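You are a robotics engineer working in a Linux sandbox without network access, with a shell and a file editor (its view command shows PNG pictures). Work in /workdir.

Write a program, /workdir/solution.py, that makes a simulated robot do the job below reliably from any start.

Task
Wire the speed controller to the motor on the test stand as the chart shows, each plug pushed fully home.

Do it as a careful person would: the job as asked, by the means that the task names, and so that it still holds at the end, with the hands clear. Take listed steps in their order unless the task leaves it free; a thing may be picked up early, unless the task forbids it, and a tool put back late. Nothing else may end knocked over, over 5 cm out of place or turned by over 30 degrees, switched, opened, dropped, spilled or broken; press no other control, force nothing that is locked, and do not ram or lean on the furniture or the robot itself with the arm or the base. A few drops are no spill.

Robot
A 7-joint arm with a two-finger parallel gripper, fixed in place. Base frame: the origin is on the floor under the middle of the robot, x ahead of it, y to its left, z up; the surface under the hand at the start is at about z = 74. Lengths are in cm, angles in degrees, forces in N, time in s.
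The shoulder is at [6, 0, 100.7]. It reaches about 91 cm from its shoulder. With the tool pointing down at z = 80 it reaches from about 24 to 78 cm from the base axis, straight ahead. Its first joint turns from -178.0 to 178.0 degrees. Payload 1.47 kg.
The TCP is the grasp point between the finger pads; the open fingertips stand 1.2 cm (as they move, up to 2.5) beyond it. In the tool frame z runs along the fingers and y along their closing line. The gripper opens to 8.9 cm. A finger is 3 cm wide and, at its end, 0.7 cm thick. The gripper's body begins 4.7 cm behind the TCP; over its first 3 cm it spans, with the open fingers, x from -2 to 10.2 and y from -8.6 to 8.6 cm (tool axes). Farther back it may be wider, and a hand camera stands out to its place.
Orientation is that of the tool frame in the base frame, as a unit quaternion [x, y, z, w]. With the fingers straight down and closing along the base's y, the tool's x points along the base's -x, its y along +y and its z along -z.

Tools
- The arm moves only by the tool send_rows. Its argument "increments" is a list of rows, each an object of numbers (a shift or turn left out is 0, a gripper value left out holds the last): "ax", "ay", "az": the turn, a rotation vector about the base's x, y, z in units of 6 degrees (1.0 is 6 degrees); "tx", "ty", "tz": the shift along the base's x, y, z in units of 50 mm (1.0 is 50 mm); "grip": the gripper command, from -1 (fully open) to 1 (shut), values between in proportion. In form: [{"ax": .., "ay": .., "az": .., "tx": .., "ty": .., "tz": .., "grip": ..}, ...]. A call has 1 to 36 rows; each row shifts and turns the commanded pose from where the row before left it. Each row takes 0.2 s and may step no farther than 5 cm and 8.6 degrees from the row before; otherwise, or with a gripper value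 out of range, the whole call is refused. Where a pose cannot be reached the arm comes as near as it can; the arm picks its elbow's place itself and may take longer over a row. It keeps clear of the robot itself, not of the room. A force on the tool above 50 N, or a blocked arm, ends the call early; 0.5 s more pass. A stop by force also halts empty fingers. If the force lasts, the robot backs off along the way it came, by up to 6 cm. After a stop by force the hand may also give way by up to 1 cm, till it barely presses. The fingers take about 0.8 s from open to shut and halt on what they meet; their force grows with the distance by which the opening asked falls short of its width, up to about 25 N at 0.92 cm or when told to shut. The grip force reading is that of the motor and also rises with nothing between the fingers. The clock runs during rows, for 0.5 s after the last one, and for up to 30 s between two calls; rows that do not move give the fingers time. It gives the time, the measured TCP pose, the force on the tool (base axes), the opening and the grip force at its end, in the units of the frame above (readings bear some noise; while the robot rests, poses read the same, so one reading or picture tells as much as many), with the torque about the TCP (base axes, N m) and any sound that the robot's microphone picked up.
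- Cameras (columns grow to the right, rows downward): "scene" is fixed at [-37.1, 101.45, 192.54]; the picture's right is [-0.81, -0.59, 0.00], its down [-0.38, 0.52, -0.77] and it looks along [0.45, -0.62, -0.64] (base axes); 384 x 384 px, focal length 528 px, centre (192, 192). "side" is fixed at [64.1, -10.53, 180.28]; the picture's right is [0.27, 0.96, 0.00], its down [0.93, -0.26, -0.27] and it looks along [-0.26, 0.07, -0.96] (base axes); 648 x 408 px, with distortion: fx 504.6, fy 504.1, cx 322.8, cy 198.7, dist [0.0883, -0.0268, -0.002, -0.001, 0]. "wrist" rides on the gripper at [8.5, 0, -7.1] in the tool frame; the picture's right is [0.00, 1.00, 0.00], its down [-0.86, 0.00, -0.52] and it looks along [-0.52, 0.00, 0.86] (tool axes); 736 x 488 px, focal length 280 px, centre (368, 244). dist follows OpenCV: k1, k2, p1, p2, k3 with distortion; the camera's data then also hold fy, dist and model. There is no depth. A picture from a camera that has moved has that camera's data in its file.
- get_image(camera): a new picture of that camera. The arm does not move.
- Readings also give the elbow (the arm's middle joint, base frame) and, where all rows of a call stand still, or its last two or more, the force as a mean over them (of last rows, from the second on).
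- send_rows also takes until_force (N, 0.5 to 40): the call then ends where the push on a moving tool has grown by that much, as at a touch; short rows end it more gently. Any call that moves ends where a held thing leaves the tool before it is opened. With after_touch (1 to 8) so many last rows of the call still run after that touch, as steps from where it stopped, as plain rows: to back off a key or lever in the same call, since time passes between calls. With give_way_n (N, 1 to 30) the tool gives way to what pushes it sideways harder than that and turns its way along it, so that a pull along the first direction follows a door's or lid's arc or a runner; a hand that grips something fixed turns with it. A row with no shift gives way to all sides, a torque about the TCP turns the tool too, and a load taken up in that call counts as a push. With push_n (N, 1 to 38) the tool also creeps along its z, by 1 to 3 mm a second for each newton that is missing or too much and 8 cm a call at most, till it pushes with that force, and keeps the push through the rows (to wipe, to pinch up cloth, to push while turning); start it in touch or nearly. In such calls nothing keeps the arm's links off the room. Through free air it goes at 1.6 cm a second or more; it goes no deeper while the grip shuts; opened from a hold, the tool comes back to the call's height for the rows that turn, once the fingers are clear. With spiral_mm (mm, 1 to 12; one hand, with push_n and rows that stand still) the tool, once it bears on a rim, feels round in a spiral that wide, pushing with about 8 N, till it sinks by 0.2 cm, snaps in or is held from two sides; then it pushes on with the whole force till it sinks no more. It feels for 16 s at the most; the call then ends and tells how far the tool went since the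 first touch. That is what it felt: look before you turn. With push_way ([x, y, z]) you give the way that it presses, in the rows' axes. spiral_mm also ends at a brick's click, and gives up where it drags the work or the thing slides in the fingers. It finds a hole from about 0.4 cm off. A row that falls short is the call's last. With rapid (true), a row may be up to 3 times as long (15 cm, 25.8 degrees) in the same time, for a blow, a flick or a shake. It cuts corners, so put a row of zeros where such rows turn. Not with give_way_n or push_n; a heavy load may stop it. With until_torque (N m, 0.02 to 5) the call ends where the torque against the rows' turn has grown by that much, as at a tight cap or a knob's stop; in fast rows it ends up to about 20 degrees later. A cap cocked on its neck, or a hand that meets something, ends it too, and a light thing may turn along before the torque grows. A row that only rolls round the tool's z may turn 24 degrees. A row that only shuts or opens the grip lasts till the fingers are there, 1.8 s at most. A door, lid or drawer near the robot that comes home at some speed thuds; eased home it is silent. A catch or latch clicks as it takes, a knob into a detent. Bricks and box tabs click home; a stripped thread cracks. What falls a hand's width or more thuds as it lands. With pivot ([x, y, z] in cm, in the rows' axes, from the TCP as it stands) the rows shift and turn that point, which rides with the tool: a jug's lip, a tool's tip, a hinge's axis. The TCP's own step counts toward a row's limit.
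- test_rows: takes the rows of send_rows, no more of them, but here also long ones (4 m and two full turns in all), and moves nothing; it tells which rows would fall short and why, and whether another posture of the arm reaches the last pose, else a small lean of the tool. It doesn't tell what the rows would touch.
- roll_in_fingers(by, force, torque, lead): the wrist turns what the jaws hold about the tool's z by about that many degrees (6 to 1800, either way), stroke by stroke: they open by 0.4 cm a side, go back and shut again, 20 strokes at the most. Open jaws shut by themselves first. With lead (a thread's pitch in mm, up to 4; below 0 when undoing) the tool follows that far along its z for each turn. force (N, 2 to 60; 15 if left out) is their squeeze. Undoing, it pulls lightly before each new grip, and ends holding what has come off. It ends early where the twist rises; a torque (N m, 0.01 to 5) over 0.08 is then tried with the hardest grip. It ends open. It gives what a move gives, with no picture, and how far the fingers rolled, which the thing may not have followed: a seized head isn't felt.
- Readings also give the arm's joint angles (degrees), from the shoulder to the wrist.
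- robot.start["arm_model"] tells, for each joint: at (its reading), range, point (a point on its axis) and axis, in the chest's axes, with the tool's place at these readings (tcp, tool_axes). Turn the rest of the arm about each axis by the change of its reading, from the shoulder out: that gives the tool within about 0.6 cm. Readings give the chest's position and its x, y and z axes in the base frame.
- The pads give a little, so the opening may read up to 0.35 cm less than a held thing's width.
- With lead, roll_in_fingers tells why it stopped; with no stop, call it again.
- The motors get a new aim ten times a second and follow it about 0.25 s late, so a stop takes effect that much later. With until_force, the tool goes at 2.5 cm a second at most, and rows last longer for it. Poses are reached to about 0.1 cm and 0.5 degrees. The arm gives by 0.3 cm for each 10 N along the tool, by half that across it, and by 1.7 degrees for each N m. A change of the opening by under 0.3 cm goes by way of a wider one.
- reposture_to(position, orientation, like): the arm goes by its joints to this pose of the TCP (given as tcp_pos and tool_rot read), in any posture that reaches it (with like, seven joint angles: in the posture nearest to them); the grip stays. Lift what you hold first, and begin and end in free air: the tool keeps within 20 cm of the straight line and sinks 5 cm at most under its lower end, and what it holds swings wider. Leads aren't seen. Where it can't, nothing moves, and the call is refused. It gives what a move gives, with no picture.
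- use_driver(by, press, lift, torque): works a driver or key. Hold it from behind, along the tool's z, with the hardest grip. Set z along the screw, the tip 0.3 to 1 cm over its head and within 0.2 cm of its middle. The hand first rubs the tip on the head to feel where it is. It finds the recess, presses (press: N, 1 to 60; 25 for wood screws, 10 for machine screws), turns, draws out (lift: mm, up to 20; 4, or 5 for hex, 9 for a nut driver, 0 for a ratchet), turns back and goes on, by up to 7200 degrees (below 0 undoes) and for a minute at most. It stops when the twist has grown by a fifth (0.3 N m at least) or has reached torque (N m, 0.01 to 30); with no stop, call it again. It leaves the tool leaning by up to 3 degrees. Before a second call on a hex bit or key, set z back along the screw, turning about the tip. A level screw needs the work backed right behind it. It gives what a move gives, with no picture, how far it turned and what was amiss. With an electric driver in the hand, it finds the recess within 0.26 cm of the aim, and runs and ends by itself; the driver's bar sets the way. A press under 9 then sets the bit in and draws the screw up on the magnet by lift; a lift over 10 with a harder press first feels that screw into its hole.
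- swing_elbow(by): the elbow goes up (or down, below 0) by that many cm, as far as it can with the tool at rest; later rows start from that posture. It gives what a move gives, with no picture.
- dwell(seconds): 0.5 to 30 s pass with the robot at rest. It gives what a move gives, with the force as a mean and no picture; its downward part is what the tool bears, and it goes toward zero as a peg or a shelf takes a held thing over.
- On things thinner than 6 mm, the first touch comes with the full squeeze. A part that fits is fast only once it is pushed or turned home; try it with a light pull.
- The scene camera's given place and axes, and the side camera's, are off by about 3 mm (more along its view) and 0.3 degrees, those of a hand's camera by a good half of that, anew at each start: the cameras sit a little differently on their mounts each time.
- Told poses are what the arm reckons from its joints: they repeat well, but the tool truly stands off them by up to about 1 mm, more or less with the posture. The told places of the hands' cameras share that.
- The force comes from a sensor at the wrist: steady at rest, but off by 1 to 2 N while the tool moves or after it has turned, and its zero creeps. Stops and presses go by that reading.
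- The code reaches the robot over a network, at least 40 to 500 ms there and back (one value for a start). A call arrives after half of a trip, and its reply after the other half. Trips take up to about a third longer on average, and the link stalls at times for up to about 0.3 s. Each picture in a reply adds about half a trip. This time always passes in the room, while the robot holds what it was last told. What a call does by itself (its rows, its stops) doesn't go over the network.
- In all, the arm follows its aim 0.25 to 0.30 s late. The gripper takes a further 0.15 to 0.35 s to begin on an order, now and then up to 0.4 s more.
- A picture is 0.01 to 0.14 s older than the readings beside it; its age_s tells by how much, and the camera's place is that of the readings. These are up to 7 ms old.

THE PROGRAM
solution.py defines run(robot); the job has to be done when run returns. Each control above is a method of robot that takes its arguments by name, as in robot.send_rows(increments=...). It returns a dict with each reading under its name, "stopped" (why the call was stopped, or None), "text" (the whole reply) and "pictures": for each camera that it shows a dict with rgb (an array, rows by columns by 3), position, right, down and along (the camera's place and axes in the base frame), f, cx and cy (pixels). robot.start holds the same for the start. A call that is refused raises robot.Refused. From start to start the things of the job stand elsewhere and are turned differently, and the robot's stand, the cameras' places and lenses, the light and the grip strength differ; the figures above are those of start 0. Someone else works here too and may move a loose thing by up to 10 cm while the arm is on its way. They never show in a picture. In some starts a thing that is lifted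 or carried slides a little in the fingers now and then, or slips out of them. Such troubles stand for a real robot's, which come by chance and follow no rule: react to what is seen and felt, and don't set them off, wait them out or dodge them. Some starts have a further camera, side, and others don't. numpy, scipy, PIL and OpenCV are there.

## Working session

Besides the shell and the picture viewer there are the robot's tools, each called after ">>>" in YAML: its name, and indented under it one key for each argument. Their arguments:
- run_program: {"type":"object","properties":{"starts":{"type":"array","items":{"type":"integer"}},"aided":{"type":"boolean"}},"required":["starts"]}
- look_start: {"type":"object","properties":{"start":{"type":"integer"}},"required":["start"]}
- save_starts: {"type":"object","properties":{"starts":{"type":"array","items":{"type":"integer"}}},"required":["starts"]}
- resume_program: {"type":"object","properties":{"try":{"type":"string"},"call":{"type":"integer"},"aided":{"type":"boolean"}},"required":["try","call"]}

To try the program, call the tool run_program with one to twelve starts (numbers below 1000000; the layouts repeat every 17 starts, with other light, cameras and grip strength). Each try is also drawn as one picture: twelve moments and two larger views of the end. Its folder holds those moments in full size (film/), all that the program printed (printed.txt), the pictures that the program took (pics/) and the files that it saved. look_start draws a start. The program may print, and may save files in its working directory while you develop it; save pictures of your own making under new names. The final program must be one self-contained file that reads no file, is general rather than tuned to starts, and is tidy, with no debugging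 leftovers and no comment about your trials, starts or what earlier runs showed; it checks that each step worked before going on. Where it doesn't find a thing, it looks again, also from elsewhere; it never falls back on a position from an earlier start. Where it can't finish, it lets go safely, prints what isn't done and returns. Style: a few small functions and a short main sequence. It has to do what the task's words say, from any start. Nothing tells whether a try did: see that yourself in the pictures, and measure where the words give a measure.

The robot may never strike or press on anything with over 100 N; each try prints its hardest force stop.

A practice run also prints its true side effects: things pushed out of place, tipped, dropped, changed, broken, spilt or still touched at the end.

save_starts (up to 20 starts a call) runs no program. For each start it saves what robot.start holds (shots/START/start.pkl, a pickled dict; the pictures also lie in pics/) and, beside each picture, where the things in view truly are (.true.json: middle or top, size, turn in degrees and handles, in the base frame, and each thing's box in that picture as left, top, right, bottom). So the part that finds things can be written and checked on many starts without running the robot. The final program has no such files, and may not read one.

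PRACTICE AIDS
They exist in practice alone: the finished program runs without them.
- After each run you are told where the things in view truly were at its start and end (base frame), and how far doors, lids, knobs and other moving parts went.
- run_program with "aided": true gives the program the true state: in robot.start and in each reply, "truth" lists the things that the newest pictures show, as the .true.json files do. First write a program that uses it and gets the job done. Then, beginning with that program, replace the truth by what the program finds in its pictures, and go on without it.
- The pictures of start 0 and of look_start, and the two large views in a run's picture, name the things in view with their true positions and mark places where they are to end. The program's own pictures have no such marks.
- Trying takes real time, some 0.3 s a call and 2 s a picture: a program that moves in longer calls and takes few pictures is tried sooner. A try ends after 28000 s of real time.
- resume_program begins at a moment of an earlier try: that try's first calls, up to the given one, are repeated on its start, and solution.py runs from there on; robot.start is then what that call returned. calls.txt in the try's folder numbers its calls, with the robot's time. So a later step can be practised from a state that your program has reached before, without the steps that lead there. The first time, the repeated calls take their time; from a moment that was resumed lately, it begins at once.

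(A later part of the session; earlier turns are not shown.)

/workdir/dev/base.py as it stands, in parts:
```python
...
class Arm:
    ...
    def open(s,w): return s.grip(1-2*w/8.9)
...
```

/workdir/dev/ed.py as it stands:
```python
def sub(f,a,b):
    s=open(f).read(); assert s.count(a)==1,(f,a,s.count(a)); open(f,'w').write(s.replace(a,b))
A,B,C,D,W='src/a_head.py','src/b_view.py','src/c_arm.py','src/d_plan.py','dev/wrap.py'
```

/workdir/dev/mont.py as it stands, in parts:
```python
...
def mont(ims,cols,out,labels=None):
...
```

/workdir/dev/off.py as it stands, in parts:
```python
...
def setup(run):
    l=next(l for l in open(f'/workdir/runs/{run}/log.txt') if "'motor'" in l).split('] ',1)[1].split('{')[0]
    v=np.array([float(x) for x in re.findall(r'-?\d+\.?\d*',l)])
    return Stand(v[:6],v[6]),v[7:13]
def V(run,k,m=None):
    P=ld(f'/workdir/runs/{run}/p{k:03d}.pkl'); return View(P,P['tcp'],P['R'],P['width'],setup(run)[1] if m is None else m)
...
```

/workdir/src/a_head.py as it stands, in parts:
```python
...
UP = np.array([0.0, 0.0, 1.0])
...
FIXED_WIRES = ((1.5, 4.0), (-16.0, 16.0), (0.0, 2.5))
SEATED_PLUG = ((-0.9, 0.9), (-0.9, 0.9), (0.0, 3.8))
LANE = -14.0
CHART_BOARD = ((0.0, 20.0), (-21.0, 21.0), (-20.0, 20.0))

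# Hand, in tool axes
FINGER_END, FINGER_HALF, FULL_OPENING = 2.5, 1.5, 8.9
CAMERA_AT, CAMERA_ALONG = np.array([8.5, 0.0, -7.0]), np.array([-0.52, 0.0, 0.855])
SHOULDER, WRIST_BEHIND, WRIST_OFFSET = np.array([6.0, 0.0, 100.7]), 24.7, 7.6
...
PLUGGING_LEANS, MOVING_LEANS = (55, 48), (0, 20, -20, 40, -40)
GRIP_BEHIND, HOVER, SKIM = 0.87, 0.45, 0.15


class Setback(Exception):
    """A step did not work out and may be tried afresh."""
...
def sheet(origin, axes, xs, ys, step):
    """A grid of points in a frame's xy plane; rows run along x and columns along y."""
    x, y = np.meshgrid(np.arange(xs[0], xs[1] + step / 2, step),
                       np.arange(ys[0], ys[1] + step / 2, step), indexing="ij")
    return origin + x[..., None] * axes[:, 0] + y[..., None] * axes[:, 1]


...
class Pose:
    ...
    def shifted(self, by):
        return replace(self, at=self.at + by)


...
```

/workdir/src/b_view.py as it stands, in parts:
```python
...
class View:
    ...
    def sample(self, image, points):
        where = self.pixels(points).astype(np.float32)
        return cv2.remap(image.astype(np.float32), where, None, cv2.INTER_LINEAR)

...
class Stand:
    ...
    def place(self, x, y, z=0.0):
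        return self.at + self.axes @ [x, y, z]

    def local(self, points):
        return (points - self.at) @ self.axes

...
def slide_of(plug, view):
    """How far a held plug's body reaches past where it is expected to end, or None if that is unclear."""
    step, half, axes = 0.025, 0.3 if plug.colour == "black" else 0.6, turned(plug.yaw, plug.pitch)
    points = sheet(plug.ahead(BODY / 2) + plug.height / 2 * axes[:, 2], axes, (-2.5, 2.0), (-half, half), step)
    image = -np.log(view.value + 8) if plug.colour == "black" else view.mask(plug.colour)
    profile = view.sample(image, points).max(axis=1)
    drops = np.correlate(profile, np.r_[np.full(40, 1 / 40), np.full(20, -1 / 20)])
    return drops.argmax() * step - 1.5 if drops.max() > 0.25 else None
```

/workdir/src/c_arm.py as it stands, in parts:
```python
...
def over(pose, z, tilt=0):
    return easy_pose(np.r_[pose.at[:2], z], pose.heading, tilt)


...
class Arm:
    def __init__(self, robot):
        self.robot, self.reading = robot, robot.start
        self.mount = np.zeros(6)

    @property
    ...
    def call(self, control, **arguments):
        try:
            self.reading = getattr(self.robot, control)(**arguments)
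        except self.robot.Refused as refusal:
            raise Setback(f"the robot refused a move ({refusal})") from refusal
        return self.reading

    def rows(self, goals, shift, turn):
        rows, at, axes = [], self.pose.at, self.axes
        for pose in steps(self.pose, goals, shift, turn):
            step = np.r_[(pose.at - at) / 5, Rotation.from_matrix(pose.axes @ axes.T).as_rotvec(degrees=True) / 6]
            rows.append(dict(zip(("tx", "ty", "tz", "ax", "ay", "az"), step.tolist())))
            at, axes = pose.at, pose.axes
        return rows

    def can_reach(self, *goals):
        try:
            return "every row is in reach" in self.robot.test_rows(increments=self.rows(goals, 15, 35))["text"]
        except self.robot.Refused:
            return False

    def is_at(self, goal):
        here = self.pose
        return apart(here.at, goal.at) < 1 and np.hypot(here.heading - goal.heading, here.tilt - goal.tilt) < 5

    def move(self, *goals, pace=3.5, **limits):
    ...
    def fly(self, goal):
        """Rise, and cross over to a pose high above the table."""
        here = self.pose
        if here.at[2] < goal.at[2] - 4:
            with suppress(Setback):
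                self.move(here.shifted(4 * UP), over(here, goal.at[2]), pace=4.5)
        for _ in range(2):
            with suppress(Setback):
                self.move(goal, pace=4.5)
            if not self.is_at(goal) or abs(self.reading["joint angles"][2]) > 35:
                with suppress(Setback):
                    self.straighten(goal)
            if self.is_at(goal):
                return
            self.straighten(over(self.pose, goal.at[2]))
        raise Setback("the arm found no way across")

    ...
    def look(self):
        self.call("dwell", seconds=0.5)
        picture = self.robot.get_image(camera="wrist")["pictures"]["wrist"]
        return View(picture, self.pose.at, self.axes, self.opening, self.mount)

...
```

View /workdir/v/m.png

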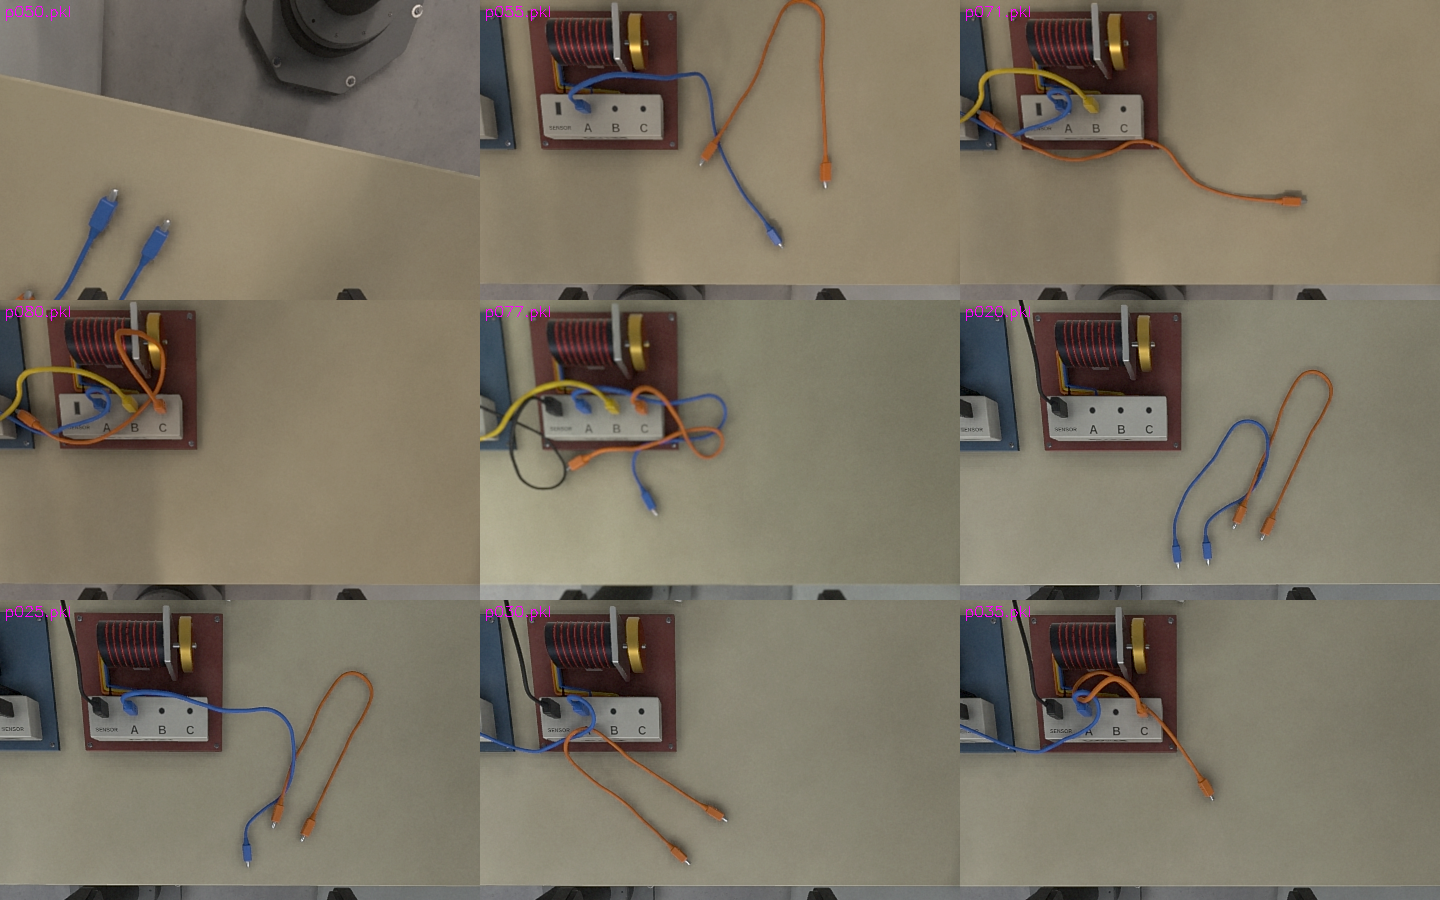

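```bash
cd /workdir && ls runs | grep "^007" | tr '\n' ' '; cat > /tmp/o.py <<'E'
exec(open('dev/off.py').read())
ims=[];lab=[]
for s in (3,4,5,9,11,13,14,12):
    r=next((os.path.basename(p) for k in '876' for p in glob.glob(f'runs/00{k}_start{s}')),None)
    if not r: continue
    st,_=setup(r); pts=sheet(st.place(0,0,.3),st.axes,(-21,20),(-56,56),.16)
    a,b=V(r,7),V(r,8); im=np.where((st.local(pts)[...,1]<0)[...,None],a.sample(a.rgb,pts),b.sample(b.rgb,pts))
    ims.append((255*(im[::-1,::-1]/255)**.75).astype('u1'));lab.append(s)
mont(ims,2,'v/m.png',lab)
E
sed -i '1a import os' /tmp/o.py; python3 /tmp/o.py
```

```text
007_start0 007_start1 007_start12 007_start15 
```

View /workdir/v/m.png

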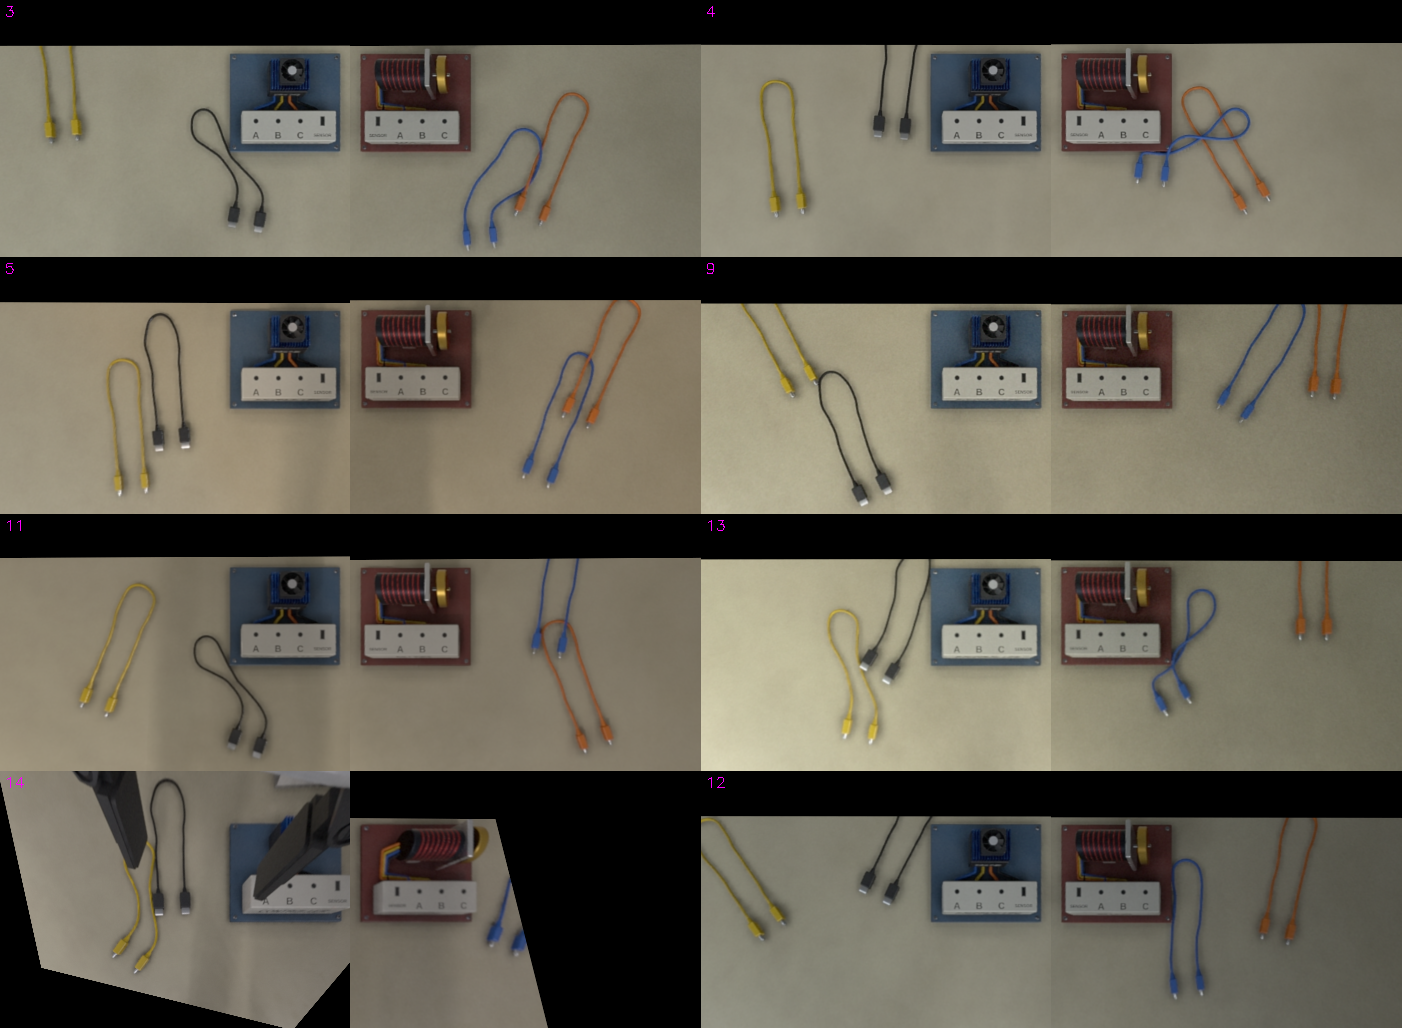

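```bash
cd /workdir && mkdir -p dev/src_v2 && cp src/*.py dev/src_v2/ && python3 - <<'E'
import pickle
S=pickle.load(open('shots/0/start.pkl','rb')); print(list(S.keys()))
E
grep -h "heard" runs/008*/moves.txt | sed -E "s/.*(\['heard[^]]*\]).*/\1/" | sort | uniq -c
python3 - <<'E'
exec(open('/workdir/dev/ed.py').read())
import os; os.chdir('/workdir')
sub(A,'''SEATED_PLUG = ((-0.9, 0.9), (-0.9, 0.9), (0.0, 3.8))
LANE = -14.0
''','''SEATED_PLUG = ((-0.75, 0.75), (-0.9, 0.9), (0.0, 3.5))
''')
sub(A,'''CHART_BOARD = ((0.0, 20.0), (-21.0, 21.0), (-20.0, 20.0))
''','''CHART_BOARD = ((0.0, 20.0), (-21.0, 21.0), (-20.0, 20.0))

# The free strip of table before the stand; heights at which the hand clears all leads and a lead hangs free
LANE, CRUISE, HOIST = -14.0, 28.0, 33.0
''')
sub(A,'''GRIP_BEHIND, HOVER, SKIM = 0.87, 0.45, 0.15
''','''HOVER, SKIM = 0.45, 0.15
''')
# arm
sub(C,'''        self.mount = np.zeros(6)
''','''        self.mount, self.sounds = np.zeros(6), set()
''')
sub(C,'''            raise Setback(f"the robot refused a move ({refusal})") from refusal
        return self.reading
''','''            raise Setback(f"the robot refused a move ({refusal})") from refusal
        return self.listen(self.reading)

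    def listen(self, reply):
        self.sounds |= {sound for sound in ("snap", "pop") if sound in reply["text"].partition("heard")[2]}
        return reply

    def heard(self, sound):
        """Whether a sound has come since this was last asked."""
        came = sound in self.sounds
        self.sounds.discard(sound)
        return came
''')
sub(C,'''    def is_at(self, goal):''','''    def first_way(self, ways):
        """The first of several ways that the arm can follow to its end."""
        for way in ways:
            if self.can_reach(*way):
                return way
        raise Setback("the arm has no way there")

    def is_at(self, goal):''')
sub(C,'''            with suppress(Setback):
                self.move(here.shifted(4 * UP), over(here, goal.at[2]), pace=4.5)
''','''            tops = over(here, goal.at[2]), here.shifted((goal.at - here.at) * UP), over(here, goal.at[2], -30)
            with suppress(Setback):
                self.move(*self.first_way([here.shifted(4 * UP), top] for top in tops), pace=4.5)
''')
sub(C,'''self.robot.get_image(camera="wrist")["pictures"]''','''self.listen(self.robot.get_image(camera="wrist"))["pictures"]''')
# view
sub(B,'''(-2.5, 2.0), (-half, half), step)''','''(-4.5, 3.0), (-half, half), step)''')
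sub(B,'''drops.argmax() * step - 1.5 if''','''drops.argmax() * step - 3.5 if''')
E
cat dev/inhand.py
```

```text
['stopped', 'text', 'time', 'tcp_pos', 'tool_rot', 'ft_force', 'wrist_torque', 'width', 'gripper_force', 'joint angles', 'elbow', 'chest position', 'chest axes', 'pictures', 'arm_model']
     10 ['heard: pop']
      1 ['heard: pop, thud']
     93 ['heard: snap']
      1 ['heard: thud']
      1 ['heard: thud, thud']
exec(open('dev/off.py').read())
ims=[];lab=[];res=[]
for r in sorted(glob.glob(f'runs/{sys.argv[1]}*')):
    r=r[5:]
    for l in open(f'runs/{r}/log.txt'):
        if '=====' in l: col=l.split()[4]
        m=re.match(r'\[c\d+ p(\d+) t\d+\] in hand (\S+)',l)
        if m and (m[2][0]=='[' or float(m[2])>.9) and (col=='black' or r>'006_start5'):
            v=V(r,int(m[1])); P=v.picture; t=truth_near(v,P['tcp'])
            if t is None: continue
            R=P['R']; pose=Pose(P['tcp'],bearing(R[:,1])+90,np.degrees(np.arctan2(R[2,0],-R[2,2])))
            p=Plug(col,np.array(t['centre']),pose.heading,90-t['tilt']); p=replace(p,at=p.ahead(-.5))
            if apart(p.at,pose.at)>5: continue
            s=slide_of(p,v); res.append((col[:3],None if s is None else int(round(s*100))))
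            if s is None or abs(s)>.22: ims.append((255*(P['rgb'][190:330,308:428]/255)**.7).astype('u1')); lab.append(res[-1][1])
for c in ('bla','blu','yel','ora'): print(c,*[b for a,b in res if a==c])
mont(ims[:24],12,'v/m.png',lab)
```

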